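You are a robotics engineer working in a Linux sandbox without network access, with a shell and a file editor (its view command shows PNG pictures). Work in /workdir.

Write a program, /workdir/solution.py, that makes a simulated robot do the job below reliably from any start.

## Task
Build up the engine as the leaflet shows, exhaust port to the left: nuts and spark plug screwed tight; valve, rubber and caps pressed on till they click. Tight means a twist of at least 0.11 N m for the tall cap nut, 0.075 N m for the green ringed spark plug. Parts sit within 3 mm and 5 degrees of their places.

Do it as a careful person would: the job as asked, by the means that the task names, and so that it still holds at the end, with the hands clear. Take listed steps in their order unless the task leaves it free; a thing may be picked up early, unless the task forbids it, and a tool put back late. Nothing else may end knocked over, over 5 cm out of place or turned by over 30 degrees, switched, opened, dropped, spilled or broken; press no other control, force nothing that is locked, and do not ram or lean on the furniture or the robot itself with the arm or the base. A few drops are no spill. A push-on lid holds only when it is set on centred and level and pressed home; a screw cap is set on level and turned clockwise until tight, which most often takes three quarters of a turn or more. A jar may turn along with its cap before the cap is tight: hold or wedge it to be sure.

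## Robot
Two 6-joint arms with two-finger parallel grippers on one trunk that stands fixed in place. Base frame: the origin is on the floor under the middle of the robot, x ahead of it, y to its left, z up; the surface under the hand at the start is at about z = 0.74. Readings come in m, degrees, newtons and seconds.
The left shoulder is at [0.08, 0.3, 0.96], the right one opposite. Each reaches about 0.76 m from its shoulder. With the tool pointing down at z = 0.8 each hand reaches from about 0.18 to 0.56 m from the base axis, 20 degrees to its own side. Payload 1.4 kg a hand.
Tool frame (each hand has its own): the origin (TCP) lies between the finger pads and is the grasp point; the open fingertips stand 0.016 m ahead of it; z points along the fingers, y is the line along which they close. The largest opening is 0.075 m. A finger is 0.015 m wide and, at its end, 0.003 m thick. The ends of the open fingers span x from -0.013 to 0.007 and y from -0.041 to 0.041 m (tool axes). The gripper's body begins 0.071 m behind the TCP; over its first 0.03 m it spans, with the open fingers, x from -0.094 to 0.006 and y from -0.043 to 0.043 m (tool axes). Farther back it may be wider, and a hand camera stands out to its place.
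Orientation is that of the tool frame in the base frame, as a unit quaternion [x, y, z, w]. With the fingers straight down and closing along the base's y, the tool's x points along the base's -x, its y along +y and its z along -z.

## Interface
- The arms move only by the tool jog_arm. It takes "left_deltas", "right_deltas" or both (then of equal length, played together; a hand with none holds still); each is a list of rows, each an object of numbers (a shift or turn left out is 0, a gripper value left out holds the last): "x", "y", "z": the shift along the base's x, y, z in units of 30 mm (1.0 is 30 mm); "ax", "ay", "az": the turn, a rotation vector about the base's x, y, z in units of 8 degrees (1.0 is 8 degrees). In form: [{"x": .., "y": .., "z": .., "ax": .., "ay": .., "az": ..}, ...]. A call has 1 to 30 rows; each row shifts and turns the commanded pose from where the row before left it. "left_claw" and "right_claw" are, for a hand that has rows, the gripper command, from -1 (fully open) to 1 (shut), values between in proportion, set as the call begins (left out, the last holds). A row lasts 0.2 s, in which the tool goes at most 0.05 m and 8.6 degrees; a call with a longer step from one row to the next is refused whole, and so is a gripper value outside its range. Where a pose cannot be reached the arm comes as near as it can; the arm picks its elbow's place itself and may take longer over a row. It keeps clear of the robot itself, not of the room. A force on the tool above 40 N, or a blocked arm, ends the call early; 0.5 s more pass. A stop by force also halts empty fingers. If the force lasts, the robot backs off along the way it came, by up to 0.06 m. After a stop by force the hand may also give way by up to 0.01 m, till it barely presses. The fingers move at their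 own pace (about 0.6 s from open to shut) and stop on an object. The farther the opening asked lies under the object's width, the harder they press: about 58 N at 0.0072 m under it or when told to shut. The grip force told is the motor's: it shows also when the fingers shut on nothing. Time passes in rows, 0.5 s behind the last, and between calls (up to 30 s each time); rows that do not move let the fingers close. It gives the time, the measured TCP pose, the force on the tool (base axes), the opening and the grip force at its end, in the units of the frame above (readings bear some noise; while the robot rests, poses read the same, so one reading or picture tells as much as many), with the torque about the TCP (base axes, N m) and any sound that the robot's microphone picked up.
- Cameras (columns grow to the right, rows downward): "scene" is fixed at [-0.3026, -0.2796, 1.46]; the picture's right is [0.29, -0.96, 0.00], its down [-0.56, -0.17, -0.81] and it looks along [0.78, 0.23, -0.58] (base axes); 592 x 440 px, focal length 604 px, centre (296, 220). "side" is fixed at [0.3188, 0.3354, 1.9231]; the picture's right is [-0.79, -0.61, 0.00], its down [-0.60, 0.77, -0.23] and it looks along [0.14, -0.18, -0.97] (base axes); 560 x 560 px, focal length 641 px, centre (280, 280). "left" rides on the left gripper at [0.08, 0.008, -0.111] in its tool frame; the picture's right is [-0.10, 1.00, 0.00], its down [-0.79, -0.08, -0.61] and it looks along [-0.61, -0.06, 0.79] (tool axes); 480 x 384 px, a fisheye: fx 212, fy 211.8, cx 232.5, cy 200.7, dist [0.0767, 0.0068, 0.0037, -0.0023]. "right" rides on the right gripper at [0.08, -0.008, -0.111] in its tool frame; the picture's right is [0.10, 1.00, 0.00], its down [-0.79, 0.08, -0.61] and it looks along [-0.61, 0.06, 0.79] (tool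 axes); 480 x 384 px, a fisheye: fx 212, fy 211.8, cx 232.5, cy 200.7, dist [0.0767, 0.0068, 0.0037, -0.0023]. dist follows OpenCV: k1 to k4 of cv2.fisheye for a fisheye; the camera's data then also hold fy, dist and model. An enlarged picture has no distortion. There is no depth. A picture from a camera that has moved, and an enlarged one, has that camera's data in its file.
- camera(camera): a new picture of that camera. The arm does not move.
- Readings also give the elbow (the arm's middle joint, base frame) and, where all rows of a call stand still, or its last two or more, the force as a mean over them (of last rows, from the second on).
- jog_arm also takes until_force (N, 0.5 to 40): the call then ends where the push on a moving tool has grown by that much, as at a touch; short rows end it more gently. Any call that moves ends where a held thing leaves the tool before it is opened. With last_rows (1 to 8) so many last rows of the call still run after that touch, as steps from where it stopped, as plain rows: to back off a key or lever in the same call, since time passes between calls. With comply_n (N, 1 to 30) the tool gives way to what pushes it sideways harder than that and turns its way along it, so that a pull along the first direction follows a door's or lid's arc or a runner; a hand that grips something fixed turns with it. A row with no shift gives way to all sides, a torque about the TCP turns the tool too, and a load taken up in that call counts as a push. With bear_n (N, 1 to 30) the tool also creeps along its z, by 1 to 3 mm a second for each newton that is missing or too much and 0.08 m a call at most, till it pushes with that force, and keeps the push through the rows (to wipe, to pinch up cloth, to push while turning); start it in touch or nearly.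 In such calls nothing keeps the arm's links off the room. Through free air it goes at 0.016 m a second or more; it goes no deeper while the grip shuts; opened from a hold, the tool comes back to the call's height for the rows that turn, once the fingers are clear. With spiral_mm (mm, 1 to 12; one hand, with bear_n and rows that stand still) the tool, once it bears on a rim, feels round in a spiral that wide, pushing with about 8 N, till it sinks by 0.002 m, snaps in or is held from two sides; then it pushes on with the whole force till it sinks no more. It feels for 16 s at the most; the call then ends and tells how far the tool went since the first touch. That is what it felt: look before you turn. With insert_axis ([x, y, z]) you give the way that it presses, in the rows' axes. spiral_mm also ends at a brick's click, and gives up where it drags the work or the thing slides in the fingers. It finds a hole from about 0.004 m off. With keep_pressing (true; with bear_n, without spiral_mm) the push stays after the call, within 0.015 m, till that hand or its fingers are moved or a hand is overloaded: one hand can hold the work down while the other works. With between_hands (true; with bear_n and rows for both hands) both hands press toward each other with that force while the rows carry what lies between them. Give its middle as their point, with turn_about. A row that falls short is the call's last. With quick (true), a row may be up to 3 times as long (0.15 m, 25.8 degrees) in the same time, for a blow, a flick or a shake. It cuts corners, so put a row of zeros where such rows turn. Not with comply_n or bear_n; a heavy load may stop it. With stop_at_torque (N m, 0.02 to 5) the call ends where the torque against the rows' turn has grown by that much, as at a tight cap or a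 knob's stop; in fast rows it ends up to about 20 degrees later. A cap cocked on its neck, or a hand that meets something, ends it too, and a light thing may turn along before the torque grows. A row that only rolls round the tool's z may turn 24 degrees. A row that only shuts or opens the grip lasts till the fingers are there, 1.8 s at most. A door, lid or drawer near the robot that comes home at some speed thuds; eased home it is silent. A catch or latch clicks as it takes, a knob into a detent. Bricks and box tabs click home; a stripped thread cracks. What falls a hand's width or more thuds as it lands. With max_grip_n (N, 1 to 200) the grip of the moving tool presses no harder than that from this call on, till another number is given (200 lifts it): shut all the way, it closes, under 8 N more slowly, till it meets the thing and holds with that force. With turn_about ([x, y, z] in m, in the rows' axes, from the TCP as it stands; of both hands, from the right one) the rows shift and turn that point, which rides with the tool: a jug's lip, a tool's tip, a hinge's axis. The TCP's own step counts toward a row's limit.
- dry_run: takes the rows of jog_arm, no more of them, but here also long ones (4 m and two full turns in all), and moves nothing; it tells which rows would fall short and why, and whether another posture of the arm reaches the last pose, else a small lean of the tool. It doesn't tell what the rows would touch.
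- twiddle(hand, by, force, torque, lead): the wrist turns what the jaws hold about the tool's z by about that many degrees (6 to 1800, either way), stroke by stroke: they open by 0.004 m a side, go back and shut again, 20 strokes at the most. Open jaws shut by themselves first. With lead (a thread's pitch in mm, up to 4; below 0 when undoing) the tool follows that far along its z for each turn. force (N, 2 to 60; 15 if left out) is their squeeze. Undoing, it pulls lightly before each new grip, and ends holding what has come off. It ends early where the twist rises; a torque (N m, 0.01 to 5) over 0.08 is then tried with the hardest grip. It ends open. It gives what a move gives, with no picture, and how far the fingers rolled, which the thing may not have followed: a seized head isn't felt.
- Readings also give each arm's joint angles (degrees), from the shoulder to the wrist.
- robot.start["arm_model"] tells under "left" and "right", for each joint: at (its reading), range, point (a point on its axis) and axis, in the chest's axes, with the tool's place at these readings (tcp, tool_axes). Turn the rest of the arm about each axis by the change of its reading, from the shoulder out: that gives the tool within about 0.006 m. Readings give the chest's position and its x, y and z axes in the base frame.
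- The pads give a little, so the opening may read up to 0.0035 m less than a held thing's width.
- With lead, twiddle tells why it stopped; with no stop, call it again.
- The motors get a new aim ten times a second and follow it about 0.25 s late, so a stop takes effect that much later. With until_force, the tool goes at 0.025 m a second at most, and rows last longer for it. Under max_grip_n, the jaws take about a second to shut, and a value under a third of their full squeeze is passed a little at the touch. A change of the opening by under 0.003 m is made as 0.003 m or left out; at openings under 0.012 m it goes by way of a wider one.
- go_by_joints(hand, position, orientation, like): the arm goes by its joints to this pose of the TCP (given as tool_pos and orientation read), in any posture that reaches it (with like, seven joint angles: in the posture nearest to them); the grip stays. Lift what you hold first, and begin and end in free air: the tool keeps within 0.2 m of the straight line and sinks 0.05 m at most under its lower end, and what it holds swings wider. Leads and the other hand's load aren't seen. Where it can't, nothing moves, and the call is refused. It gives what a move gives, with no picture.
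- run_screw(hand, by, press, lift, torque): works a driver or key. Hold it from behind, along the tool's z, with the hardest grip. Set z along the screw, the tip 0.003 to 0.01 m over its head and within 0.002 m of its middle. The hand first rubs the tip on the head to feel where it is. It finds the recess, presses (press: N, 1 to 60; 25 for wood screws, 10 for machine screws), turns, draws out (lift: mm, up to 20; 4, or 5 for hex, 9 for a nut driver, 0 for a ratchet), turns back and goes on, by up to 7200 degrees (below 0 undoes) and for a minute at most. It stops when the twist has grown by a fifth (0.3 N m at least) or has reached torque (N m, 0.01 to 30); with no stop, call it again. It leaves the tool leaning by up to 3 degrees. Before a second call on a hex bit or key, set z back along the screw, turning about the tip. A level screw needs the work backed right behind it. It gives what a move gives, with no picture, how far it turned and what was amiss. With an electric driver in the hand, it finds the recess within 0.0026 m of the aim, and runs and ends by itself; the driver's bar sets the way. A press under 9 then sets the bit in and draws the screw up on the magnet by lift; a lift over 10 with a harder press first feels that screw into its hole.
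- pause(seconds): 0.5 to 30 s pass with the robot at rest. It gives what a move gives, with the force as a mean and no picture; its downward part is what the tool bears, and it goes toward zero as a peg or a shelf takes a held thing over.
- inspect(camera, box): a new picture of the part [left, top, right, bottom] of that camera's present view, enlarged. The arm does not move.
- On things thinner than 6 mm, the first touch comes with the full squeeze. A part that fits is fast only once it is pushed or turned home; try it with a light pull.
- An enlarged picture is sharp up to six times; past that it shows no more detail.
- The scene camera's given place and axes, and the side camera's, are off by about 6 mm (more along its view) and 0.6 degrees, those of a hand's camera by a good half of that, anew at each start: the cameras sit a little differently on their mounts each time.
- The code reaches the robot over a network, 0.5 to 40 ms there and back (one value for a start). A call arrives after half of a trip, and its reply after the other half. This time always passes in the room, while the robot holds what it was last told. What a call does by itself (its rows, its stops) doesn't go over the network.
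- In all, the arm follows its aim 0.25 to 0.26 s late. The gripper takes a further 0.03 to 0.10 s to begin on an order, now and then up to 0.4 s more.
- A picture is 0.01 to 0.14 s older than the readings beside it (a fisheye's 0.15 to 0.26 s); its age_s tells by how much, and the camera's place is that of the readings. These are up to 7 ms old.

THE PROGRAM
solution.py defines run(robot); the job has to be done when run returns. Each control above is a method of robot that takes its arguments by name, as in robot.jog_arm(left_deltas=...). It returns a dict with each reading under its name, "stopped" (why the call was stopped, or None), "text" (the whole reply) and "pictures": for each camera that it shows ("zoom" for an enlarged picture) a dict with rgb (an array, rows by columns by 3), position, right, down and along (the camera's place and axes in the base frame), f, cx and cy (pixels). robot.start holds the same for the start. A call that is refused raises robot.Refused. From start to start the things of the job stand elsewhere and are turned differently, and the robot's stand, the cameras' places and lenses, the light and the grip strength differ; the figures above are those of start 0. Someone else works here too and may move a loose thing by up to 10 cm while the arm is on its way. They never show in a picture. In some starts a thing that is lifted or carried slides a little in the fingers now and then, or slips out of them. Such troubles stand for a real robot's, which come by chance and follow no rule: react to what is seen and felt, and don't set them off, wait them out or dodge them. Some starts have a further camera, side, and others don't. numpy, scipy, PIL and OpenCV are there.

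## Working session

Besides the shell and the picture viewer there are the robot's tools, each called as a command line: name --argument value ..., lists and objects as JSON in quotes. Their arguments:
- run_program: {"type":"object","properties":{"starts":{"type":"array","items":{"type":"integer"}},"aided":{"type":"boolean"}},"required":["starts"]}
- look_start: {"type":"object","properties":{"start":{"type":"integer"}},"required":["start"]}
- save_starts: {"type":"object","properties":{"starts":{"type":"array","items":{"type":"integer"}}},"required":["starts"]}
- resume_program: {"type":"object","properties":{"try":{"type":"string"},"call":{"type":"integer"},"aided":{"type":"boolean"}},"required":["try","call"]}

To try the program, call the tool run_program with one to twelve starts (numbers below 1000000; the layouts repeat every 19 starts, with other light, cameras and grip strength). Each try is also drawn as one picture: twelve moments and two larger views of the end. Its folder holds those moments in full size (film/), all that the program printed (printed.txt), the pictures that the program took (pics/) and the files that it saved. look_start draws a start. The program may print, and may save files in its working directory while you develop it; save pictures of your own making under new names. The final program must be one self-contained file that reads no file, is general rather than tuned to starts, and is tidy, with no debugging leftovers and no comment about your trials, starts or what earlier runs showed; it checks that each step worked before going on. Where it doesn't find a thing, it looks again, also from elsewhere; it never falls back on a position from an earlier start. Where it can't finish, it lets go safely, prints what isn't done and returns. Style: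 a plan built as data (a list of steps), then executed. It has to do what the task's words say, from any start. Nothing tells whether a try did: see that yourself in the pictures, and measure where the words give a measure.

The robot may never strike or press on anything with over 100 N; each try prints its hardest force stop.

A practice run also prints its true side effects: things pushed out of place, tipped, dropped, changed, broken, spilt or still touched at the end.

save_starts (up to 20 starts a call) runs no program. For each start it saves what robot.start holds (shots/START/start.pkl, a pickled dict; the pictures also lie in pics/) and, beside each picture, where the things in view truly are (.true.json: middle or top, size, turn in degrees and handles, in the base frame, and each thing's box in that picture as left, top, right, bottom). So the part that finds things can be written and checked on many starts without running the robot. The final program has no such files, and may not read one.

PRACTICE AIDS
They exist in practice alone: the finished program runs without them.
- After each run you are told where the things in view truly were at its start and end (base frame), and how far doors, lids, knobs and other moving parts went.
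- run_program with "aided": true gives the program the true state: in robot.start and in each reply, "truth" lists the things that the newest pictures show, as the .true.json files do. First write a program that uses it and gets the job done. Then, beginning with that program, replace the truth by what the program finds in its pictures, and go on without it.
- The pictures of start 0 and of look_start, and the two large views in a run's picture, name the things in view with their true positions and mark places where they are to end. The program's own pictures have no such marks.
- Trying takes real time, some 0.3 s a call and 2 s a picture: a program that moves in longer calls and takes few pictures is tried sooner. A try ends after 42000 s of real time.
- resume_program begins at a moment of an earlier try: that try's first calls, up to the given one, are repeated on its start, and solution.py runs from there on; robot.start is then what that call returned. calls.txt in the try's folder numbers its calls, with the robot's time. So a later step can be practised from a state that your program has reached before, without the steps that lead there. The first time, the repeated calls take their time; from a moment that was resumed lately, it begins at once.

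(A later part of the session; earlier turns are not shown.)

```bash
cd /workdir; cat src/e_arm.py
```

```text
# ---------------------------------------------------------------- the room and the arms

class Body(Frame):
    """A thing with a shape and a pose."""

    def __init__(self, name, shape, T, parent=None, halo=-0.25 * MM):
        super().__init__(T, parent, shape)
        self.name, self.halo = name, halo

    def centre(self):
        return apply(self.world(), self.shape.middle)


def trunk_shape():
    s = Shape(10)
    s.box((-250, -431, 785), (150, 431, 850), "black")
    for side in (1, -1):
        s.lathe([(54, 850), (54, 1015)], "black", at(60, side * 300))
    s.box((-160, -50, 895), (-30, 50, 1500), "black")
    return s.finish()


class Room:
    """Everything that stands on or by the bench."""

    def __init__(self):
        self.trunk = Body("trunk", trunk_shape(), np.eye(4))
        self.bodies = []
        self.engine = None
        self.walls = np.zeros((0, 4))

    def clearance(self, balls, skip=(), table=True):
        """The least gap between the balls (rows of x, y, z and radius) and the things."""
        balls = balls.reshape(-1, 4)
        least = (balls[:, 2] - balls[:, 3]).min() - TABLE if table else 1.0
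        for wall in self.walls:
            least = min(least, (balls[:, :3] @ wall[:3] + wall[3] - balls[:, 3]).min())
        low, high = (balls[:, :3] - balls[:, 3:]).min(0), (balls[:, :3] + balls[:, 3:]).max(0)
        for body in self.bodies:
            centre = body.centre()
            if body not in skip and norm(centre - np.clip(centre, low, high)) < body.shape.radius + 0.04:
                least = min(least, body.shape.gap(apply(inv(body.world()), balls[:, :3]), balls[:, 3]))
        return least

    def floor(self, points):
        """The height of what there is to rest on under each point."""
        heights = np.full(points.shape[:-1], TABLE)
        for body in self.bodies:
            if body.shape.floors:
                local = apply(inv(body.world()), points)
                for x, y, wide, deep, top in body.shape.floors:
                    heights[(np.abs(local[..., 0] - x) < wide) & (np.abs(local[..., 1] - y) < deep)] = TABLE + top
        return heights

    def dropped(self, shape, T):
        """A pose, lowered or raised till the shape rests on something."""
        points = apply(T, shape.skin[:, :3])
        return shifted(T, Z * (self.floor(points) - points[:, 2]).max())


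def carried(poses, balls):
    """Balls given in a frame, at each of its poses."""
    points = balls[:, :3] @ np.swapaxes(poses[..., :3, :3], -1, -2) + poses[..., None, :3, 3]
    return np.concatenate([points, np.broadcast_to(balls[:, 3:], points.shape[:-1] + (1,))], -1)


def hand_balls(opening):
    """Balls that cover the hand; those far from the fingertips are padded, since their place is less sure."""
    finger = FINGER_BALLS + [0, opening / 2, 0, 0]
    balls = np.vstack([finger, finger * [1, -1, 1, 1], PALM_BALLS])
    balls[:, 3] += 0.03 * np.maximum(np.linalg.norm(balls[:, :3] * [1, 0, 1], axis=1) - 0.02, 0)
    return balls


def stance(yaw, pitch, roll=0.0):
    """Tool orientations that lean from straight down towards a heading, then roll about the fingers."""
    return turns(2, yaw) @ turns(1, -pitch) @ DOWN @ turns(2, roll)


def poses_of(positions, matrices):
    T = np.zeros(np.broadcast_shapes(np.shape(positions)[:-1], np.shape(matrices)[:-2]) + (4, 4))
    T[..., :3, :3], T[..., :3, 3], T[..., 3, 3] = matrices, positions, 1
    return T


FOLDED = np.radians([0, -52, 130, 58, 90, 0])
ROOM_TO_LIMITS = 4 * DEG
MOST_OPEN = 0.075
JOINT_COST = np.array([1.5, 1.0, 1.0, 0.6, 0.6, 0.4])
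UNLOADED = np.array([True, False, False, False, True, True])
JITTER = np.array([0.08, 0.13, 0.17, 0.2, 0.2, 0.3]) * DEG
STIFFNESS = np.array([80.0, 80.0, 80.0, 10.0, 10.0, 10.0])


class Arm:
    """One arm with its hand and camera. Poses are the true ones, as far as they are known."""

    def __init__(self, robot, side, room):
        self.robot, self.side, self.room = robot, side, room
        self.linkage = Linkage(robot.start, side)
        self.lens = robot.start["pictures"][side]
        self.other = self.load = self.command = None
        self.fix, self.fixed_at = np.eye(4), FOLDED
        self.q, self.slack = FOLDED, np.zeros(6)
        self.adrift, self.boost = False, np.full(6, 1.1)
        self.droop, self.drag, self.lessons = np.radians([0, -0.3, 0, 0, 0, 0]), np.zeros(6), np.zeros(6)
        self.read(robot.start)
        axes = rot(rotvec(np.c_[self.lens["right"], self.lens["down"], self.lens["along"]]))
        self.mount = inv(self.told) @ pose(self.lens["position"], axes)

    # ---- readings

    def read(self, reply):
        self.reply = reply
        self.told = pose(reply[self.side + "_tool_pos"], Rotation.from_quat(reply[self.side + "_orientation"]).as_matrix())
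        before, self.q = self.q, self.linkage.angles(reply[self.side + "_joint angles"], self.told[:3, 3])
        self.opening = float(reply[self.side + "_opening"])
        if self.command is None:
            self.command = self.q
        self.aim = self.command - self.burden(self.q)
        lead = self.aim - self.q
        loose = np.where(np.abs(lead) > 0.15 * DEG, np.sign(lead), self.slack + (self.q - before) / (0.16 * DEG))
        self.slack = np.clip(np.where(UNLOADED, loose, lead / self.friction(self.q)), -1, 1)
        self.hand = Frame(self.correction(self.q) @ self.modelled())
        self.fingers = [Body("finger", shape, pose((0, side * self.opening / 2, 0)), self.hand, 0.6 * MM)
                        for side, shape in FINGERS.items()]
        self.palm = Body("palm", PALM, np.eye(4), self.hand, 3 * MM)
        if self.load is not None:
            self.load.parent = self.hand

    def modelled(self):
        return self.linkage.true(self.q, self.slack)[2]

    def correction(self, q):
        """What the last sighting of the engine added to the model; it fades away from that posture."""
        share = math.exp(-(norm(q - self.fixed_at) / 0.6) ** 2)
        anchor = self.linkage.links(self.fixed_at)[2]
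        return blend(anchor, self.fix @ anchor, share) @ inv(anchor)

    def learn(self):
        """Keep what a fit has found of the hand's pose."""
        self.fix, self.fixed_at = self.hand.T @ inv(self.modelled()), self.q

    def postures(self, T):
        """The readings that give these poses of the hand, and the room left to the joints' limits."""
        middle = self.linkage.readings(T.reshape(-1, 4, 4)[-1])[0]
        return self.linkage.readings(inv(self.correction(middle)) @ T)

    def friction(self, q):
        """How far the command must be ahead of each joint to keep it moving."""
        load = np.abs(self.linkage.weight(q))
        return (np.array([0.35, 0.35, 0.6, 1.0, 0.95, 0.74]) + load * [0, 0.12, 0.08, 0.25, 0, 0]) * DEG + self.drag

    def burden(self, q):
        """How far the command must be ahead of each joint to carry the arm and its load."""
        if self.load is None:
            return self.droop
        points, axes, T = self.linkage.links(q)
        centre = (T @ np.r_[apply(self.load.T, self.load.shape.middle), 1])[..., None, :3]
        return self.droop + self.load.kind.weight * np.cross(axes, centre - points)[..., 2] / STIFFNESS

    # ---- keeping clear

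    def limb_balls(self, q):
        points, axes, _ = self.linkage.true(q)
        back = unit(points[..., 2, :] - points[..., 3, :])
        knee = points[..., 2, :] + 0.055 * np.cross(axes[..., 2, :], back)
        spans = [(points[..., 1, :], points[..., 2, :], 5, 0.05), (knee, points[..., 3, :], 6, 0.045),
                 (points[..., 4, :], points[..., 4, :] - 0.06 * axes[..., 4, :], 3, 0.04)]
        return np.stack([np.concatenate([a + (b - a) * share, np.full(a.shape[:-1] + (1,), radius)], -1)
                         for a, b, count, radius in spans for share in np.linspace(0, 1, count)], -2)

    def outline(self, q):
        """A few coarse balls for the whole arm."""
        hand = np.array([(-0.04, 0, -0.15, 0.04), (-0.07, 0, -0.07, 0.06), (-0.02, 0, -0.07, 0.06),
                         (-0.01, 0, -0.015, 0.045), (0.04, 0, -0.122, 0.025), (0.088, 0, -0.122, 0.025)])
        if self.load is not None:
            hand = np.vstack([hand, np.r_[apply(self.load.T, self.load.shape.middle), self.load.shape.radius]])
        return np.concatenate([self.limb_balls(q), carried(self.linkage.true(q)[2], hand)], -2)

    def apart(self, q, other_q):
        a, b = self.outline(q).reshape(-1, 1, 4), self.other.outline(other_q).reshape(1, -1, 4)
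        return float((np.linalg.norm(a[..., :3] - b[..., :3], axis=2) - a[..., 3] - b[..., 3]).min())

    def clearance(self, q, opening=None, skip=(), table=True):
        """The least gap between the empty arm, in any of these postures, and the room or the trunk."""
        balls, limbs = hand_balls(self.opening if opening is None else opening), self.limb_balls(q)
        hand, told = carried(self.linkage.true(q)[2], balls), carried(self.linkage.links(q)[2], balls[:-6])
        outer = np.concatenate([part for one in (hand, told) for part in (one[..., ::4, :], one[..., -len(PALM_BALLS):, :])]
                               + [limbs[..., 6:, :] + [0, 0, 0, 0.01]], -2).reshape(-1, 4)
        least = min(self.room.trunk.shape.gap(outer[:, :3], outer[:, 3]) - 0.008,
                    self.room.clearance(limbs[..., 3:, :], skip) - 0.006)
        return least if least < 0 else min(least, self.room.clearance(hand, skip, table))

    def free(self, path):
        """The least gap on a way through open space, the load and the other arm included."""
        skip = [self.load]
        least = min(self.apart(path, self.other.q) - 0.005, self.clearance(path, skip=skip))
        if self.load is not None and least > 0:
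            load = carried(self.linkage.true(path)[2] @ self.load.T, self.load.shape.skin)
            outer = load.reshape(-1, 4)
            least = min(least, self.room.clearance(load, skip), self.room.trunk.shape.gap(outer[:, :3], outer[:, 3]))
        return least

    def divided(self, corners, shift, turn_by):
        """Postures along straight lines in joint space, close enough for the tool to move in such steps."""
        path = [corners[0][None]]
        for a, b in zip(corners, corners[1:]):
            T = self.linkage.links(np.linspace(a, b, 9))[2]
            steps = np.array([gap(P, Q) for P, Q in zip(T, T[1:])])
            count = 8 * max(np.linalg.norm(steps[:, :3], axis=1).max() / shift,
                            np.linalg.norm(steps[:, 3:], axis=1).max() / turn_by)
            path.append(np.linspace(a, b, int(count) + 2)[1:])
        return np.vstack(path)

    def detours(self, start, goal):
        yield []
        for lift in (8, 16, 28):
            up = np.array([0, -lift, 0, lift / 2, 0, 0]) * DEG
            yield [(start + goal) / 2 + up]
            yield [start + up]
            yield [goal + up]
            yield [start + up, goal + up]
        yield [np.r_[q[0], FOLDED[1:]] for q in (start, goal)]
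        chance = np.random.default_rng(0)
        for spread in np.linspace(0.1, 0.5, 60):
            up = np.array([0, -spread, 0, 0, 0, 0])
            yield [q + up + chance.normal(0, spread / 2, 6) for q in (start, goal)]

    def route(self, goal):
        """Corners in joint space of a free way to a posture."""
        ends = [min(self.free(q[None]), 0.02) - 0.003 for q in (self.q, goal)]
        limits = self.linkage.limits + [ROOM_TO_LIMITS, -ROOM_TO_LIMITS]
        for detour in self.detours(self.q, goal):
            corners = [self.q] + [np.clip(q, np.maximum(limits[:, 0], [-2, -2, 0.5, -2, 0, -3]), limits[:, 1])
                                  for q in detour] + [goal]
            path = self.divided(corners, 0.02, 8 * DEG)
            if (self.free(path[:3]) > min(ends) and self.free(path[-3:]) > min(ends)
                    and (len(path) < 7 or self.free(path[3:-3]) > max(min(ends), 0.012))):
                return corners
        raise Trouble(f"the {self.side} arm finds no free way")

    # ---- moving

    def play(self, aims, **options):
        """Command these postures, one a row. Tells why the arm stopped early, if it did."""
        rows, last, aims = [], self.linkage.links(self.command)[2], np.asarray(aims)
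        for T in self.linkage.links(aims + self.burden(aims))[2]:
            step = gap(last, T)
            count = int(max(norm(step[:3]) / 0.049, norm(step[3:]) / (8.5 * DEG))) + 1
            values = np.r_[step[:3] / 0.03, step[3:] / (8 * DEG)] / count
            for k in range(count):
                rows.append((dict(zip(("x", "y", "z", "ax", "ay", "az"), values.tolist())),
                             pose(last[:3, 3] + step[:3] * (k + 1) / count,
                                  rot(step[3:] * (k + 1) / count) @ last[:3, :3])))
            last = T
        for first in range(0, len(rows), 30):
            part = rows[first:first + 30]
            reply = self.robot.jog_arm(**{self.side + "_deltas": [row for row, _ in part]}, **options)
            trouble = reply["stopped"] or ("out of reach" if "out of reach" in reply["text"] else None)
            self.command = None if trouble else self.linkage.solve(part[-1][1])[0]
            self.read(reply)
            if trouble:
                self.adrift = True
                return trouble
        return None

    def follow(self, path, rest=2, push=0.0, free=False, wait=0, **options):
        """Go along postures, with the command ahead of each joint by its friction and by a push."""
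        path = np.vstack([self.q, path])
        leads, lead = [], np.clip((self.aim - self.q) / self.friction(self.q), -1, 1)
        for k in range(1, len(path)):
            ahead = path[min(k + 2, len(path) - 1)] - path[k - 1]
            moving = np.minimum(np.abs(ahead) / (0.12 * DEG), 1) ** 2
            lead = moving * np.sign(ahead) + (1 - moving) * lead * 0.5
            leads.append(lead)
        aims = path[1:] + np.array(leads) * (self.friction(path[1:]) - self.linkage.errors[PLAY]) + push
        eased = [path[-1]] if self.load is not None and self.load.kind.weight else []
        trouble = self.play(np.vstack([self.q] * wait + [aims] + [aims[-1]] * rest + eased), **options)
        record('follow', self, path)
        if free and rest > 1 and not eased and not trouble:
            way = np.sign(path[-1] - path[-2]) * (np.abs(path[-1] - path[-2]) > 0.2 * DEG)
            self.lessons += np.abs(way)
            change = np.abs(way) * np.clip(self.q - path[-1], -DEG, DEG) * np.maximum(1 / (self.lessons + 6), 0.04)
            self.droop, self.drag = self.droop - change, np.maximum(self.drag - change * way, -0.25 * DEG)
        return trouble

    def travel(self, goal, rest=2):
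        """Go through open space to a posture."""
        if self.adrift:
            self.anchor()
        speed = 0.04 if self.load is None else 0.032
        trouble = self.follow(self.divided(self.route(goal), speed, 8 * DEG)[1:], rest, free=True)
        if trouble or np.abs(self.q - goal).max() > 6 * DEG:
            raise Trouble(f"the {self.side} arm did not get through: {trouble}")

    def anchor(self):
        """Set the command anew, since it is not known exactly after a stop."""
        try:
            reply = self.robot.go_by_joints(hand=self.side, position=self.told[:3, 3].tolist(),
                                            orientation=Rotation.from_matrix(self.told[:3, :3]).as_quat().tolist(),
                                            like=list(self.reply[self.side + "_joint angles"]))
        except self.robot.Refused:
            return
        self.command, self.adrift = self.q, False
        self.read(reply)

    def park(self):
        goal = FOLDED + [-5 * DEG, 0, 0, 0, 0, 0]
        if np.abs(self.q - goal).max() > 6 * DEG:
            self.travel(goal, rest=0)

    def glide(self, goal, step=0.012, rest=2, free=False):
        """Go straight to a pose."""
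        way = gap(self.hand.T, goal)
        count = int(max(norm(way[:3]) / step, norm(way[3:]) / (500 * step * DEG))) + 1
        path, room = self.postures(np.array([blend(self.hand.T, goal, (k + 1) / count) for k in range(count)]))
        if room.min() < -3 * DEG:
            raise Trouble(f"the {self.side} arm cannot reach")
        return self.follow(path, rest, free=free)

    def sinking(self, point):
        """The way in which a point of the hand goes down when the shoulder alone turns."""
        return unit(self.linkage.jacobian(self.q, point)[:3, 1])

    def nudge_by(self, error, point, weights):
        """Make up for a small shift and turn of a point of the hand, by a short tug on the fewest joints."""
        J, error, options = weights @ self.linkage.jacobian(self.q, point), weights @ error, []
        for chosen in itertools.product((0, 1), repeat=6):
            step = np.linalg.solve((J * chosen).T @ (J * chosen) + 1e-4 * np.eye(6), (J * chosen).T @ error)
            options.append((norm(error - J @ step) ** 2 + norm(J * chosen * JITTER) ** 2, step))
        step = min(options[1:], key=lambda option: option[0])[1]
        way, start, play = np.sign(step), self.q, self.linkage.errors[PLAY]
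        link = start + play * self.slack
        end, friction = link + step - play * way, self.friction(start) * way
        tug, hold = (np.where(step, end + friction * share, self.aim) for share in (self.boost, 0.55))
        self.play([tug, tug, hold])
        share = (self.q + play * self.slack - link) / np.where(step, step, np.nan)
        trace('   step', step / DEG, 'share', share, 'boost', self.boost)
        self.boost = np.clip(self.boost * np.where(share < 0.45, 1.13, np.where(share > 1.6, 0.88, 1)), 0.7, 2.2)

    def settle(self, goal, tolerance=1.2 * MM, tries=4):
        """Bring the fingertips close to where a pose puts them."""
        weights = np.diag([1, 1, 1, 0.02, 0.02, 0.02])
        for _ in range(tries):
            error = gap(self.hand.T, goal)
            trace('settle', weights @ error * 1000)
            if norm(weights @ error) < tolerance:
                break
            self.nudge_by(error, self.hand.T[:3, 3], weights)

    def sink(self, point, depth):
        """Lower a point of the hand by turning the shoulder alone, which keeps it from straying sideways."""
        by = depth / -self.linkage.jacobian(self.q, point)[2, 1]
        aims = np.tile(self.q + (self.aim - self.q) * 0.5, (6, 1))
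        aims[:, 1] = self.q[1] + self.friction(self.q)[1] * 1.1 + by * np.array([0, 0.25, 0.5, 0.75, 1, 1])
        return self.play(aims)

    def leaning(self, force, point):
        """The lead of the command with which a point of the hand pushes with a force."""
        torque = self.linkage.jacobian(self.q, point)[:3].T @ force
        return torque / STIFFNESS

    def shake(self, point, radius, force, rounds=2):
        """Stir a point of the hand round in small circles while it pushes down."""
        start = self.hand.T
        shares = np.abs(np.sin(np.linspace(0, math.pi, 8 * rounds + 2)[1:])) ** 0.5
        circles = [shifted(start, radius * share * compass(k * math.pi / 4)) for k, share in enumerate(shares)]
        self.follow(self.postures(np.array(circles))[0], rest=0, push=self.leaning(-force * Z, point))

    def press(self, point, force):
        """Push a point of the hand down with a force, and ease off again."""
        start, lead = self.q, self.leaning(-force * Z, point)
        way = gap(*self.linkage.links(np.array([start, start + lead]))[2])
        shares = np.linspace(0, 1, int(max(norm(way[:3]) / 0.03, norm(way[3:]) / (6 * DEG))) + 2)
        self.play(start + np.r_[shares[1:], 1, 1, shares[-2::-1]][:, None] * lead)
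        return "heard" in self.reply["text"]

    def claw(self, opening, force=200):
        """The order to open or shut the fingers; they press with this force at the most."""
        return {self.side + "_claw": float(np.clip(1 - 2 * opening / MOST_OPEN, -1, 1)), "max_grip_n": force}

    def jaws(self, opening, force=200, rows=1):
        return self.play([self.aim] * rows, **self.claw(opening, force))

    # ---- seeing

    def box_round(self, centre, half):
        """The box of the fisheye picture whose enlargement covers a square, given as slopes off the axis."""
        lens = self.lens
        matrix = np.array([[lens["f"], 0, lens["cx"]], [0, lens.get("fy", lens["f"]), lens["cy"]], [0, 0, 1.0]])
        dist, size = np.array(lens["dist"], float), lens["rgb"].shape[1::-1]
        corners = np.array([[-1, -1], [1, -1], [1, 1], [-1, 1.0]])
        pixels = cv2.fisheye.distortPoints((centre + half * corners)[None], matrix, dist)[0]
        box = np.array([max(pixels[0, 0], pixels[3, 0]), max(pixels[0, 1], pixels[1, 1]),
                        min(pixels[1, 0], pixels[2, 0]), min(pixels[2, 1], pixels[3, 1])])
        box[:2] = np.clip(box[:2], 0, np.array(size) - 20.0)
        box[2:] = np.clip(box[2:], box[:2] + 20, size)
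        return box.tolist()

    def picture(self, point, radius):
        """An enlarged picture of the ball round a point."""
        local = apply(inv(self.hand.T @ self.mount), point)
        depth = max(local[2], 0.03)
        half = min(max(radius * norm(local) / depth ** 2, 0.17), 1.1)
        reply = self.robot.inspect(camera=self.side, box=self.box_round(np.clip(local[:2] / depth, -1.3, 1.3), half))
        view = View(reply["pictures"]["zoom"], Frame(self.mount, self.hand))
        view.arm, view.covers = self, self.fingers + [self.palm]
        view.limbs = np.vstack([self.limb_balls(self.q)[:11], self.other.outline(self.other.q)])
        return view

    def cover(self):
        """The arm as another camera sees it."""
        return self.fingers + [self.palm, Body("camera", CAMERA, np.eye(4), self.hand, 2 * MM)]

    def viewpoints(self, point, far, rise, want=None):
        """Postures from which the camera sees a point past the fingers, the most convenient first."""
        outward = heading(point - self.linkage.foot)
        yaw, pitch, roll, distance = (a.ravel() for a in np.meshgrid(
            outward + np.arange(-180, 180, 15) * DEG, np.arange(90 - rise[1], 91 - rise[0], 8) * DEG,
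            np.array([-70, -35, 0, 35, 70]) * DEG, np.linspace(*far, 4)))
        R = stance(yaw, pitch, roll)
        eyes = point - R[:, :, 2] * distance[:, None]
        R = R @ turns(1, np.array(11 * DEG))
        q, room = self.linkage.readings(poses_of(eyes - R @ self.mount[:3, 3], R))
        cost = np.linalg.norm((q - self.q) * JOINT_COST, axis=1) + 8 * (distance - far[0])
        if want is not None:
            cost += want(eyes)
        order = [k for k in np.argsort(cost) if room[k] > 2 * ROOM_TO_LIMITS]
        return q[order], eyes[order]

    def face(self, point, far=(0.2, 0.32), rise=(35, 90), want=None, sees=None, avoid=None):
        """Take the camera to where it sees a point. Tells whether there is such a place."""
        ways = 0
        for q, eye in itertools.islice(zip(*self.viewpoints(point, far, rise, want)), 400):
            if avoid is not None and self.apart(q, avoid) < 0.015:
                continue
            if (sees is None or sees(eye)) and self.free(q[None]) > 0.025:
                try:
                    self.travel(q, rest=3)
                    return True
                except Trouble:
                    ways += 1
                    if ways > 2:
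                        break
        return False
```

```bash
cd /workdir; cat src/f_start.py src/gr_finder.py
```

```text
# ---------------------------------------------------------------- getting one's bearings

def tint(rgb):
    """Redness, yellowness and brightness, all as logarithms."""
    r, g, b = np.moveaxis(np.log(np.asarray(rgb, np.float32) + 8), -1, 0)
    return np.stack([r - g, g - b, (r + g + b) / 3], -1)


def lock(view, engine, frame, covers=(), turn_by=8, reach=24):
    """Find a badly known frame that carries the camera by the engine's edges. Gives the match."""
    start, results = frame.T.copy(), []
    ray = unit(engine.centre() - view.eye())
    motions = [about(view.eye(), rot(ray * a * DEG)) for a in range(-turn_by, turn_by + 1, 2)]
    for _, motion, glance in guesses(view, engine, covers, motions, reach, 5, keep=2):
        frame.T = start.copy()
        move_frame(frame, inv(glance @ motion))
        fit([(view, engine)], [frame], covers, reach=12 * MM)
        match, count = fit([(view, engine)], [frame], covers, 5 * MM)[0]
        results.append((match * min(count / 150, 1), frame.T.copy(), frame.spread))
    match, frame.T, frame.spread = max(results, key=lambda result: result[0])
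    return match


def spot_engine(view):
    """The engine, found by its red plate, and how well it matches."""
    cell = 4 * MM
    grid = np.stack(np.broadcast_arrays(np.arange(0.15, 0.95, cell)[None], np.arange(-0.7, 0.7, cell)[:, None], TABLE), -1)
    colour = tint(cv2.remap(view.soft, view.project(grid).astype(np.float32), None, cv2.INTER_LINEAR))
    red = ((colour[..., 0] > 0.5) & (colour[..., 1] < 0.5 * colour[..., 0])).astype(np.uint8)
    red = cv2.morphologyEx(red, cv2.MORPH_OPEN, np.ones((2, 2), np.uint8))
    blobs = cv2.connectedComponents(cv2.dilate(red, np.ones((9, 9), np.uint8)))[1] * red
    sizes = np.bincount(blobs.ravel(), minlength=2)
    best, shape = (None, 0.0), engine_shape()
    for number in 1 + np.argsort(-sizes[1:])[:3]:
        if sizes[number] < 100:
            break
        points = grid[blobs == number]
        middle = (points.min(0) + points.max(0)) / 2
        tries = []
        for yaw in np.arange(-200, 21, 5) * DEG:
            body = Body("engine", shape, pose(middle - 0.055 * compass(yaw), rot(Z * yaw)))
            tries.append(guesses(view, body, [], [np.eye(4)], 16, 4)[0] + (body,))
        for _, _, glance, body in sorted(tries, key=lambda item: -item[0])[:3]:
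            body.T[:3, 3] = view.on_level(view.project(apply(glance, body.T[:3, 3])), TABLE)
            start = body.doubt((0.05, 0.05, 0.02), (0.05, 0.05, 0.2)).T.copy()
            fit([(view, body)], [body], reach=15 * MM)
            match, count = fit([(view, body)], [body], reach=7 * MM)[0]
            if match * min(count / 150, 1) > best[1] and norm(body.T[:3, 3] - start[:3, 3]) < 0.08:
                best = body, match * min(count / 150, 1)
        if best[1] > 0.6:
            break
    return best


def find_mount(arm):
    """Find how the camera sits on the hand from the look of the fingers."""
    camera, pairs, results = Frame(arm.mount).doubt(4 * MM, 0.3 * DEG), [], []
    for opening in (0.07, 0.03):
        arm.jaws(opening, rows=3)
        view = arm.picture(apply(arm.hand.T, [0, 0, -0.015]), 0.075)
        view.frame, view.covers = camera, [Body("palm", PALM, np.eye(4), halo=3 * MM)]
        pairs += [(view, Body("finger", finger.shape, finger.T)) for finger in arm.fingers]
    for offset in itertools.product((-9, -3, 3, 9), (-5, 5), (-6, 6)):
        camera.T = nudge(arm.mount, np.r_[offset, 0, 0, 0] * MM)
        fit(pairs, [camera], reach=7 * MM)
        results.append((min(match for match, _ in fit(pairs, [camera])), camera.T))
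    match, T = max(results, key=lambda result: result[0])
    trace('mount', np.array([m for m, _ in results]), between(arm.mount, T)[:3] * 1000)
    if match > 0.55:
        arm.mount = T
    return match > 0.55


BENCH = (-0.57, -0.247), (0.55, 0.44)


def unknown_shape():
    """The space that is kept out of till the things on the bench have been seen."""
    s = Shape(50)
    s.box((-600, -260, 0), (600, 450, 190), "grey")
    s.solid([(x, y, z) for x in (-560, 130) for y, z in ((100, 0), (250, 380), (450, 380), (450, 0))], "grey")
    return s.finish()


class Eyes:
    """What the two hand cameras find out about the arms and the engine."""

    def __init__(self, robot):
        self.robot, self.room = robot, Room()
        self.arms = [Arm(robot, side, self.room) for side in ("left", "right")]
        self.arms[0].other, self.arms[1].other = self.arms[::-1]
        self.engine, self.sightings = None, []

    def place(self, x, y, z=0.0):
        """A point given in mm in the engine's frame."""
        return apply(self.engine.T, np.array([x, y, z]) * MM)

    def set_engine(self, engine):
        """Stand the engine level on the bench; the bench's walls go with it."""
        engine.T = pose((*engine.T[:2, 3], TABLE), rot(Z * heading(engine.T[:3, 0])))
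        self.engine = self.room.engine = engine
        right, back = engine.T[:3, 0], engine.T[:3, 1]
        self.room.walls = np.array([np.r_[right, -right @ apply(engine.T, (*BENCH[0], 0))],
                                    np.r_[-back, back @ apply(engine.T, (*BENCH[1], 0))]])

    def wide_views(self):
        for arm in self.arms:
            yield arm.picture(np.array([0.48, 0.3 * arm.linkage.foot[1], TABLE]), 0.24)
        for name, picture in self.robot.start["pictures"].items():
            if name not in ("left", "right"):
                twice = {key: 2 * picture[key] for key in ("f", "cx", "cy")}
                twice["rgb"] = cv2.resize(picture["rgb"], None, fx=2, fy=2, interpolation=cv2.INTER_CUBIC)
                axes = rot(rotvec(np.c_[picture["right"], picture["down"], picture["along"]]))
                yield View(twice, Frame(pose(picture["position"], axes)))
        for swivel in (25, 0, 50, -20):
            for arm in self.arms:
                yaw = -math.copysign(swivel * DEG, arm.linkage.foot[1])
                spot = arm.linkage.foot * [1, 1, 0] + 0.28 * compass(yaw) + 1.06 * Z
                arm.travel(arm.postures(pose(spot, stance(yaw, 20 * DEG)))[0], rest=3)
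                yield arm.picture(spot * [1, 1, 0] + 0.15 * compass(yaw) + TABLE * Z, 0.24)
                arm.park()

    def find_engine(self):
        best = None, 0.0
        for count, view in enumerate(self.wide_views()):
            best = max(best, spot_engine(view), key=lambda found: found[1])
            if best[1] > 0.8 or (best[1] > 0.7 and count > 2):
                return best[0]
        if best[1] < 0.5:
            raise Trouble("the engine is not to be seen")
        return best[0]

    def covers(self, arm):
        """What may hide things from an arm's camera."""
        return [body for body in self.room.bodies if body.name != "unknown"] + arm.other.cover()

    def sight(self, arm, rough=False):
        """Take a picture of the engine and learn from it where the hand is. Tells whether that worked."""
        view = arm.picture(self.place(45, 0, 80), 0.15)
        arm.hand.doubt(0.03 if rough else 0.004, 0.08 if rough else 0.02)
        match = lock(view, self.engine, arm.hand, self.covers(arm), *((8, 24) if rough else (0, 8)))
        if match < 0.7:
            arm.read(arm.reply)
            return False
        self.sightings.append((arm.linkage, arm.q, arm.slack, inv(self.engine.T) @ arm.hand.T, arm.hand.spread / 8))
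        return True

    def study(self, arm, views=7):
        """Look at the engine from postures that tell most about the arm's errors."""
        target, done = self.place(45, 0, 70), 0
        for _ in range(2 * views):
            postures = arm.viewpoints(target, (0.27, 0.36), (35, 90))[0]
            postures = postures[thinned(len(postures), 150)]
            doubts = []
            for q in postures:
                influence = arm.linkage.influence(q, np.zeros(6))[1] * np.array([1, 1, 1, 0.15, 0.15, 0.15])[:, None]
                doubts.append(math.log(np.trace(influence @ arm.linkage.spread @ influence.T))
                              - (0.35 if done else 3) * norm((q - arm.q) * JOINT_COST))
            for q in postures[np.argsort(doubts)[::-1]]:
                if norm(q - arm.q) > 0.3 and arm.free(q[None]) > 0.025 and (done > 1 or arm.linkage.true(q)[2][2, 3] > 1.01):
                    arm.travel(q, rest=3)
                    break
            if self.sight(arm, rough=done < 3):
                done += 1
                calibrate(self.sightings, self.engine, True)
                self.set_engine(self.engine)
                arm.read(arm.reply)
            if done == views:
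                return
        if done < 4:
            raise Trouble(f"the {arm.side} camera does not make out the engine")

    def get_bearings(self):
        """Lift the hands, find the engine and learn the errors of the arms and cameras."""
        for arm in self.arms:
            arm.glide(pose(arm.hand.T[:3, 3] + [-0.01, 0, 0.13], stance(0.0, 8 * DEG)), step=0.03)
            if not find_mount(arm):
                arm.glide(shifted(arm.hand.T, [-0.04, 0, 0.02]), step=0.03)
                find_mount(arm)
            arm.jaws(0.06)
        self.set_engine(self.find_engine())
        self.room.bodies = [self.engine, Body("unknown", unknown_shape(), np.eye(4), self.engine)]
        for arm in self.arms:
            arm.other.park()
            self.study(arm)




# ---------------------------------------------------------------- telling things by their colour and outline

# Redness, yellowness and brightness, each less that of the bench.
HUES = [("bench", 0, 0, -0.15), ("grey", -0.2, -0.15, 0), ("grey", -0.05, 0, -1.5), ("wood", 0.03, 0.21, 0.1),
        ("wood", -0.02, 0.09, 0.65), ("yellow", 0.03, 0.5, 0), ("copper", 0.29, 0.33, 0), ("copper", 0.15, 0.15, 0.7),
        ("green", -0.6, 0.1, 0), ("red", 0.35, -0.08, -0.1), ("scarlet", 0.85, 0.1, -0.1)]
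HUE_SCALE = np.array([9, 9, 1.3], np.float32)


def fill(canvas, pixels):
    outline = cv2.convexHull(np.round(np.clip(pixels, -2e4, 2e4) * 8).astype(np.int32))
    cv2.fillConvexPoly(canvas, outline, 1, shift=3)


def bench_tint(views, cells):
    """The commonest colour that these views show at points of the bench."""
    samples = []
    for view in views:
        shown = cells[view.inside(view.project(cells))]
        columns, rows = view.project(shown[unhidden(view.eye(), shown, view.covers)]).astype(int).T
        samples.append(tint(view.soft[rows, columns]))
    samples = np.vstack(samples)
    samples = samples[thinned(len(samples), 1500)]
    alike = np.linalg.norm(samples[:, None, :2] - samples[:, :2], axis=2) < 0.06
    warm = samples[:, :2].sum(1) > np.quantile(samples[:, :2].sum(1), 0.1) + 0.15
    return np.median(samples[alike[np.argmax(alike.sum(1) * (0.3 + warm))]], axis=0)


class Chart:
    """A view at half size, sorted by colour, with masks for what is accounted for."""

    def __init__(self, view, bench, room):
        self.view = view
        colour = tint(cv2.resize(view.soft, None, fx=0.5, fy=0.5, interpolation=cv2.INTER_AREA)) - np.float32(bench)
        apart = np.array([np.sum(((colour - np.float32(hue[1:])) * HUE_SCALE) ** 2, -1) for hue in HUES])
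        shares = np.exp(apart.min(0) - apart)
        self.shares = collections.defaultdict(float)
        for hue, share in zip(HUES, shares / shares.sum(0)):
            self.shares[hue[0]] += share
        self.masks = collections.defaultdict(self.blank)
        self.paint(self.masks["bench"], apply(room.engine.T, level(list(itertools.product(*zip(*BENCH))), 0)))
        for *centre, radius in view.limbs:
            self.paint(self.masks["blind"], centre + radius * 1.3 * np.vstack([np.eye(3), -np.eye(3)]))
        for body in view.covers + [room.trunk] + room.bodies:
            self.add(body)

    def blank(self):
        return np.zeros(self.shares["bench"].shape, np.uint8)

    def pixels(self, points):
        return (self.view.project(points) - 0.5) / 2

    def paint(self, canvas, points):
        """Fill the outline of the convex solid with these corners, as far as it is ahead of the camera."""
        camera = self.view.frame.world()
        depth = (points - camera[:3, 3]) @ camera[:3, 2] - 0.01
        near, far = points[depth <= 0], points[depth > 0]
        share = depth[depth > 0, None] / (depth[depth > 0, None] - depth[depth <= 0])
        if len(far):
            cuts = far[:, None] + share[..., None] * (near - far[:, None])
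            fill(canvas, self.pixels(np.vstack([far, cuts.reshape(-1, 3)])))

    def add(self, body):
        T = body.world()
        for corners, colour in zip(body.shape.hulls, body.shape.colours):
            self.paint(self.masks[colour if colour in ("wood", "red") else "blind"], apply(T, corners))

    def evidence(self, hues):
        """Up to 0.5 where a thing of these colours shows, down to -0.5 where it does not."""
        wide, narrow = ({name: change(self.masks[name], np.ones((5, 5), np.uint8)) for name in ("wood", "red", "blind")}
                        for change in (cv2.dilate, cv2.erode))
        share = sum(self.shares[hue] * (1 - wide.get(hue, 0)) for hue in hues)
        if hues is GREY:
            share = share + 0.5 * self.shares["bench"] * (narrow["wood"] | narrow["red"])
        return np.where(wide["blind"] | (1 - self.masks["bench"]), -0.04, share - 0.5).astype(np.float32)

    def shows(self, points):
        """The share of the points that are in plain sight."""
        inside = self.view.inside(self.view.project(points))
        columns, rows = np.round(self.pixels(points[inside])).astype(int).T
        return np.sum(self.masks["blind"][rows, columns] == 0) / len(points)


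class Finder:
    """Finds things in a set of views, and adds them to the room."""

    def __init__(self, room, views):
        self.room, self.charts, self.hands = room, [], list(dict.fromkeys(view.frame.parent for view in views))
        for view in views:
            self.charts.append(Chart(view, view.arm.bench, room))

    def add(self, body):
        self.room.bodies.append(body)
        for chart in self.charts:
            chart.add(body)

    def best_charts(self, point, radius, most=3):
        """The charts, one for each place of the camera, that show a ball best."""
        ring, worths = point + level(np.vstack([polygon(0.75 * radius, 8), [0, 0]]), 0), {}
        for chart in self.charts:
            share, view = chart.shows(ring), chart.view
            worth = share ** 3 / max(view.pixel_size(point), radius / 100) * unit(view.eye() - point)[2]
            if share > 0.3 and worth > worths.get(view.frame.parent, (0,))[0]:
                worths[view.frame.parent] = worth, chart
        ranked = sorted(worths.values(), key=lambda item: -item[0])
        return [chart for worth, chart in ranked[:most] if worth > 0.2 * ranked[0][0]]

    def spots(self, sort, most):
        """Where there are patches of a sort's colour that could be a thing of that sort."""
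        size, found = np.sort(sort.shape.high - sort.shape.low), []
        for chart in self.charts:
            patches = cv2.morphologyEx((chart.found > 0.1).astype(np.uint8), cv2.MORPH_OPEN, np.ones((2, 2), np.uint8))
            _, _, stats, middles = cv2.connectedComponentsWithStats(patches)
            for area, pixel in zip(stats[1:, 4], middles[1:] * 2 + 0.5):
                point = chart.view.on_level(pixel, TABLE + size[0] / 2)
                point = chart.view.on_level(pixel, self.room.floor(point[None])[0] + size[0] * 0.7)
                share = area * (2 * chart.view.pixel_size(point)) ** 2 / (size[1] * size[2])
                if 0.08 < share < 4 and area > 8:
                    found.append((min(share, 0.5, 1 / share) / chart.view.pixel_size(point) ** 0.3, point))
        spots, points, worth = [], np.array([point for _, point in found]), np.array([worth for worth, _ in found])
        while len(spots) < most and worth.any():
            near = np.linalg.norm(points[:, None] - points, axis=2) < 0.004 + 0.4 * sort.shape.radius
            group = near[np.argmax(near @ worth * (worth > 0))] * worth
            spots.append(group @ points / group.sum())
            worth[group > 0] = 0
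        return spots

    def weigh(self, charts, shape, poses, slack):
        """Shift each pose to where the shape's upper faces best cover its colour. Gives the areas and poses."""
        centre = np.mean([apply(T, shape.middle) for T in poses], 0)
        centre[2] = min(centre[2], TABLE + 0.045)
        cell = max(shape.radius / 16, 0.7 * MM)
        half, reach, patches, results = 26, math.ceil(slack / cell), [], []
        steps = np.arange(-half - reach, half + reach + 1) * cell
        grid = centre + np.stack(np.broadcast_arrays(steps, steps[:, None], 0.0), -1)
        for chart in charts:
            patch = cv2.remap(chart.found, chart.pixels(grid).astype(np.float32), None, cv2.INTER_LINEAR, borderValue=-0.04)
            patches.append(patch * np.float32(unit(chart.view.eye() - centre)[2] * cell ** 2 / len(charts)))
        ends = np.cumsum([len(hull) for hull in shape.hulls])[:-1]
        for T in poses:
            corners, total = apply(T, shape.corners), 0
            upper = np.split(shape.distance(shape.corners + T[2, :3] * MM) > 0.3 * MM, ends)
            for chart, patch in zip(charts, patches):
                eye = chart.view.eye()
                flat = eye + (corners - eye) * (centre[2] - eye[2]) / np.minimum(corners[:, 2:] - eye[2], -0.02)
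                whole, tops = np.zeros((2, 2 * half + 1, 2 * half + 1), np.uint8)
                for pixels, top in zip(np.split((flat - centre)[:, :2] / cell + half, ends), upper):
                    fill(whole, pixels)
                    if top.any():
                        fill(tops, pixels[top])
                total = total + cv2.matchTemplate(patch, np.float32(0.25 * whole + 0.75 * tops), cv2.TM_CCORR)
            area, shift = best_shift(total, cell)
            results.append((area, shifted(T, [*shift, 0])))
        return sorted(results, key=lambda result: -result[0])

    def candidates(self, charts, sort, spot):
        """The likeliest poses near a spot, each with the area that it accounts for and whether it lies flat."""
        shape, step = sort.shape, (5 if sort.shape.radius > 0.05 else 10) * DEG

        def placed(rests, point, sink=0.0):
            poses = [shifted(T, point * [1, 1, 0]) for rest in rests for T in sort.turned(rest, step)]
            return [shifted(self.room.dropped(shape, T), (sort.lift - sink) * Z) for T in poses]

        def best(poses, slack):
            first = self.weigh(charts, shape, poses, slack)
            other = [item for item in first if angle(first[0][1][:3, 0] + 2 * first[0][1][:3, 2],
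                                                     item[1][:3, 0] + 2 * item[1][:3, 2]) > 50 * DEG]
            return first[:1] + other[:1]

        found = []
        for rest in sort.rests:
            middle = spot
            for slack in (0.008 + 0.6 * shape.radius, 0.3 * shape.radius)[:1 + (shape.radius > 0.1)]:
                middle = apply(best(placed([rest], middle), slack)[0][1], shape.middle)
            for sink in {0.0, sort.lift}:
                found += [(area, T, True) for area, T in best(placed([rest], middle, sink), 0.2 * shape.radius)]
        middle = apply(max(found, key=lambda item: item[0])[1], shape.middle)
        floors = self.room.floor(middle + level(polygon(shape.radius, 12), 0))
        if sort.slants and floors.max() > TABLE:
            found += [(area, T, False) for area, T in best(placed(sort.slants, middle), 0.3 * shape.radius)]
        if floors.max() > TABLE + 0.02:
            steep = [T for T in sort.rests + sort.slants if T[2, 2] > 0.7]
            for sink in (0.012, 0.027):
                found += [(area, T, False) for area, T in best(placed(steep, spot, sink), 0.6 * shape.radius)]
        return found

    def refine(self, charts, body, flat):
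        """Fit a body's edges. Gives the share of them that were found, and their number."""
        views = [chart.view for chart in charts]
        hands, pairs = [view.frame.parent for view in views], [(view, body) for view in views]
        before, covers = [hand.T for hand in hands], self.room.bodies
        slack, tilt = 0.003 + 0.04 * body.shape.radius, (0.7 if flat else 8) * DEG
        body.doubt((slack, slack, 0.0003 if flat else 0.004), (tilt, tilt, 6 * DEG), np.eye(3))
        free = [body] + [hand.doubt(0.6 * MM, 1e-4) for hand in hands]
        fit(pairs, free, covers, slack, 200)
        results = np.array(fit(pairs, free, covers, MM, 200))
        for hand, T in zip(hands, before):
            hand.T = T
        return results[:, 0] @ results[:, 1] / max(results[:, 1].sum(), 1), results[:, 1].mean()

    def clashes(self, body, others):
        inside = apply(body.T, (body.shape.skin[:, :3] + body.shape.middle) / 2)
        return any(np.mean(other.shape.distance(apply(inv(other.world()), inside)) < 0) > 0.05 for other in others)

    def judge(self, sort, spot, hint=None):
        """The best thing of a sort near a spot or at a hinted pose, or None."""
        charts, shape = self.best_charts(spot, sort.shape.radius), sort.shape
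        if not charts:
            return None
        full = 0.35 * np.prod(np.sort(shape.high - shape.low)[1:])

        def tried(T, flat):
            body = Part(sort, T)
            match, count = self.refine(charts, body, flat)
            area = self.weigh(charts, shape, [body.T], 1e-6)[0][0] / full
            body.flat, body.merit = flat, 0.5 + (match - 0.5) * min(count / 50, 1) + 0.2 * np.clip(area, 0, 1.5) + 0.03 * flat
            body.support = (match - 0.4) * count ** 0.5 + 3 * area + 0.3 * flat
            trace('  cand', sort.name, apply(inv(self.room.engine.T), body.centre()) * 1000, angle(body.T[:3, 2], Z) / DEG, flat, area, match, count, body.merit, body.support)
            return body

        found = self.candidates(charts, sort, spot) if hint is None else [(1.0, hint, True)]
        most = max(area for area, _, _ in found)
        bodies = [tried(T, flat) for area, T, flat in found if area > 0.25 * most > 0]
        solid = [body for body in self.room.bodies if body.name != "block"]
        bodies = [body for body in bodies if body.merit > 0.74 and not self.clashes(body, solid)]
        if bodies:
            best = max(bodies, key=lambda body: body.merit)
            twins = [best.T @ twin for twin in sort.twins]
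            twins = [T for T in twins if not best.flat or any(abs(T[2, 2] - rest[2, 2]) < 0.1 for rest in sort.rests)]
            return max([best] + [tried(T, best.flat) for T in twins], key=lambda body: body.support)
        return None

    def find(self, wanted, hints=()):
        """Look for things of sorts that share their colours; the list names a sort once for each thing.

        Hints are pairs of a sort and a pose at which it is likely to be."""
        wanted, found = list(wanted), []
        for chart in self.charts:
            chart.found = chart.evidence(wanted[0].hues)
        results = [self.judge(sort, apply(T, sort.shape.middle), T) for sort, T in hints if sort in wanted]
        results += [self.judge(sort, spot) for sort in dict.fromkeys(wanted)
                    for spot in self.spots(sort, 2 + 2 * len(wanted))]
        for body in sorted(filter(None, results), key=lambda body: -body.merit):
            if not self.clashes(body, found):
                trace(' found', body.name, apply(inv(self.room.engine.T), body.centre()) * 1000, angle(body.T[:3, 2], Z) / DEG, body.merit, body.kind in wanted)
            if body.kind in wanted and not self.clashes(body, found):
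                wanted.remove(body.kind)
                found.append(body)
                self.add(body)
        return found

    def align(self, bodies):
        """Make the places of the camera agree with each other on the big things."""
        engine = self.room.engine
        pairs = [(chart.view, body) for body in [engine] + bodies
                 for chart in self.best_charts(body.centre(), 0.7 * body.shape.radius, len(self.hands))]
        free = [hand.doubt(1.5 * MM, 0.25 * DEG) for hand in self.hands]
        for body in bodies:
            body.T = pose((*body.T[:2, 3], TABLE), rot(Z * heading(body.T[:3, 0])))
            free.append(body.doubt((0.003, 0.003, 1e-5), (1e-5, 1e-5, 0.02)))
        trace('align', np.array(fit(pairs, free, self.room.bodies, 4 * MM, 250))[:, 0])
```

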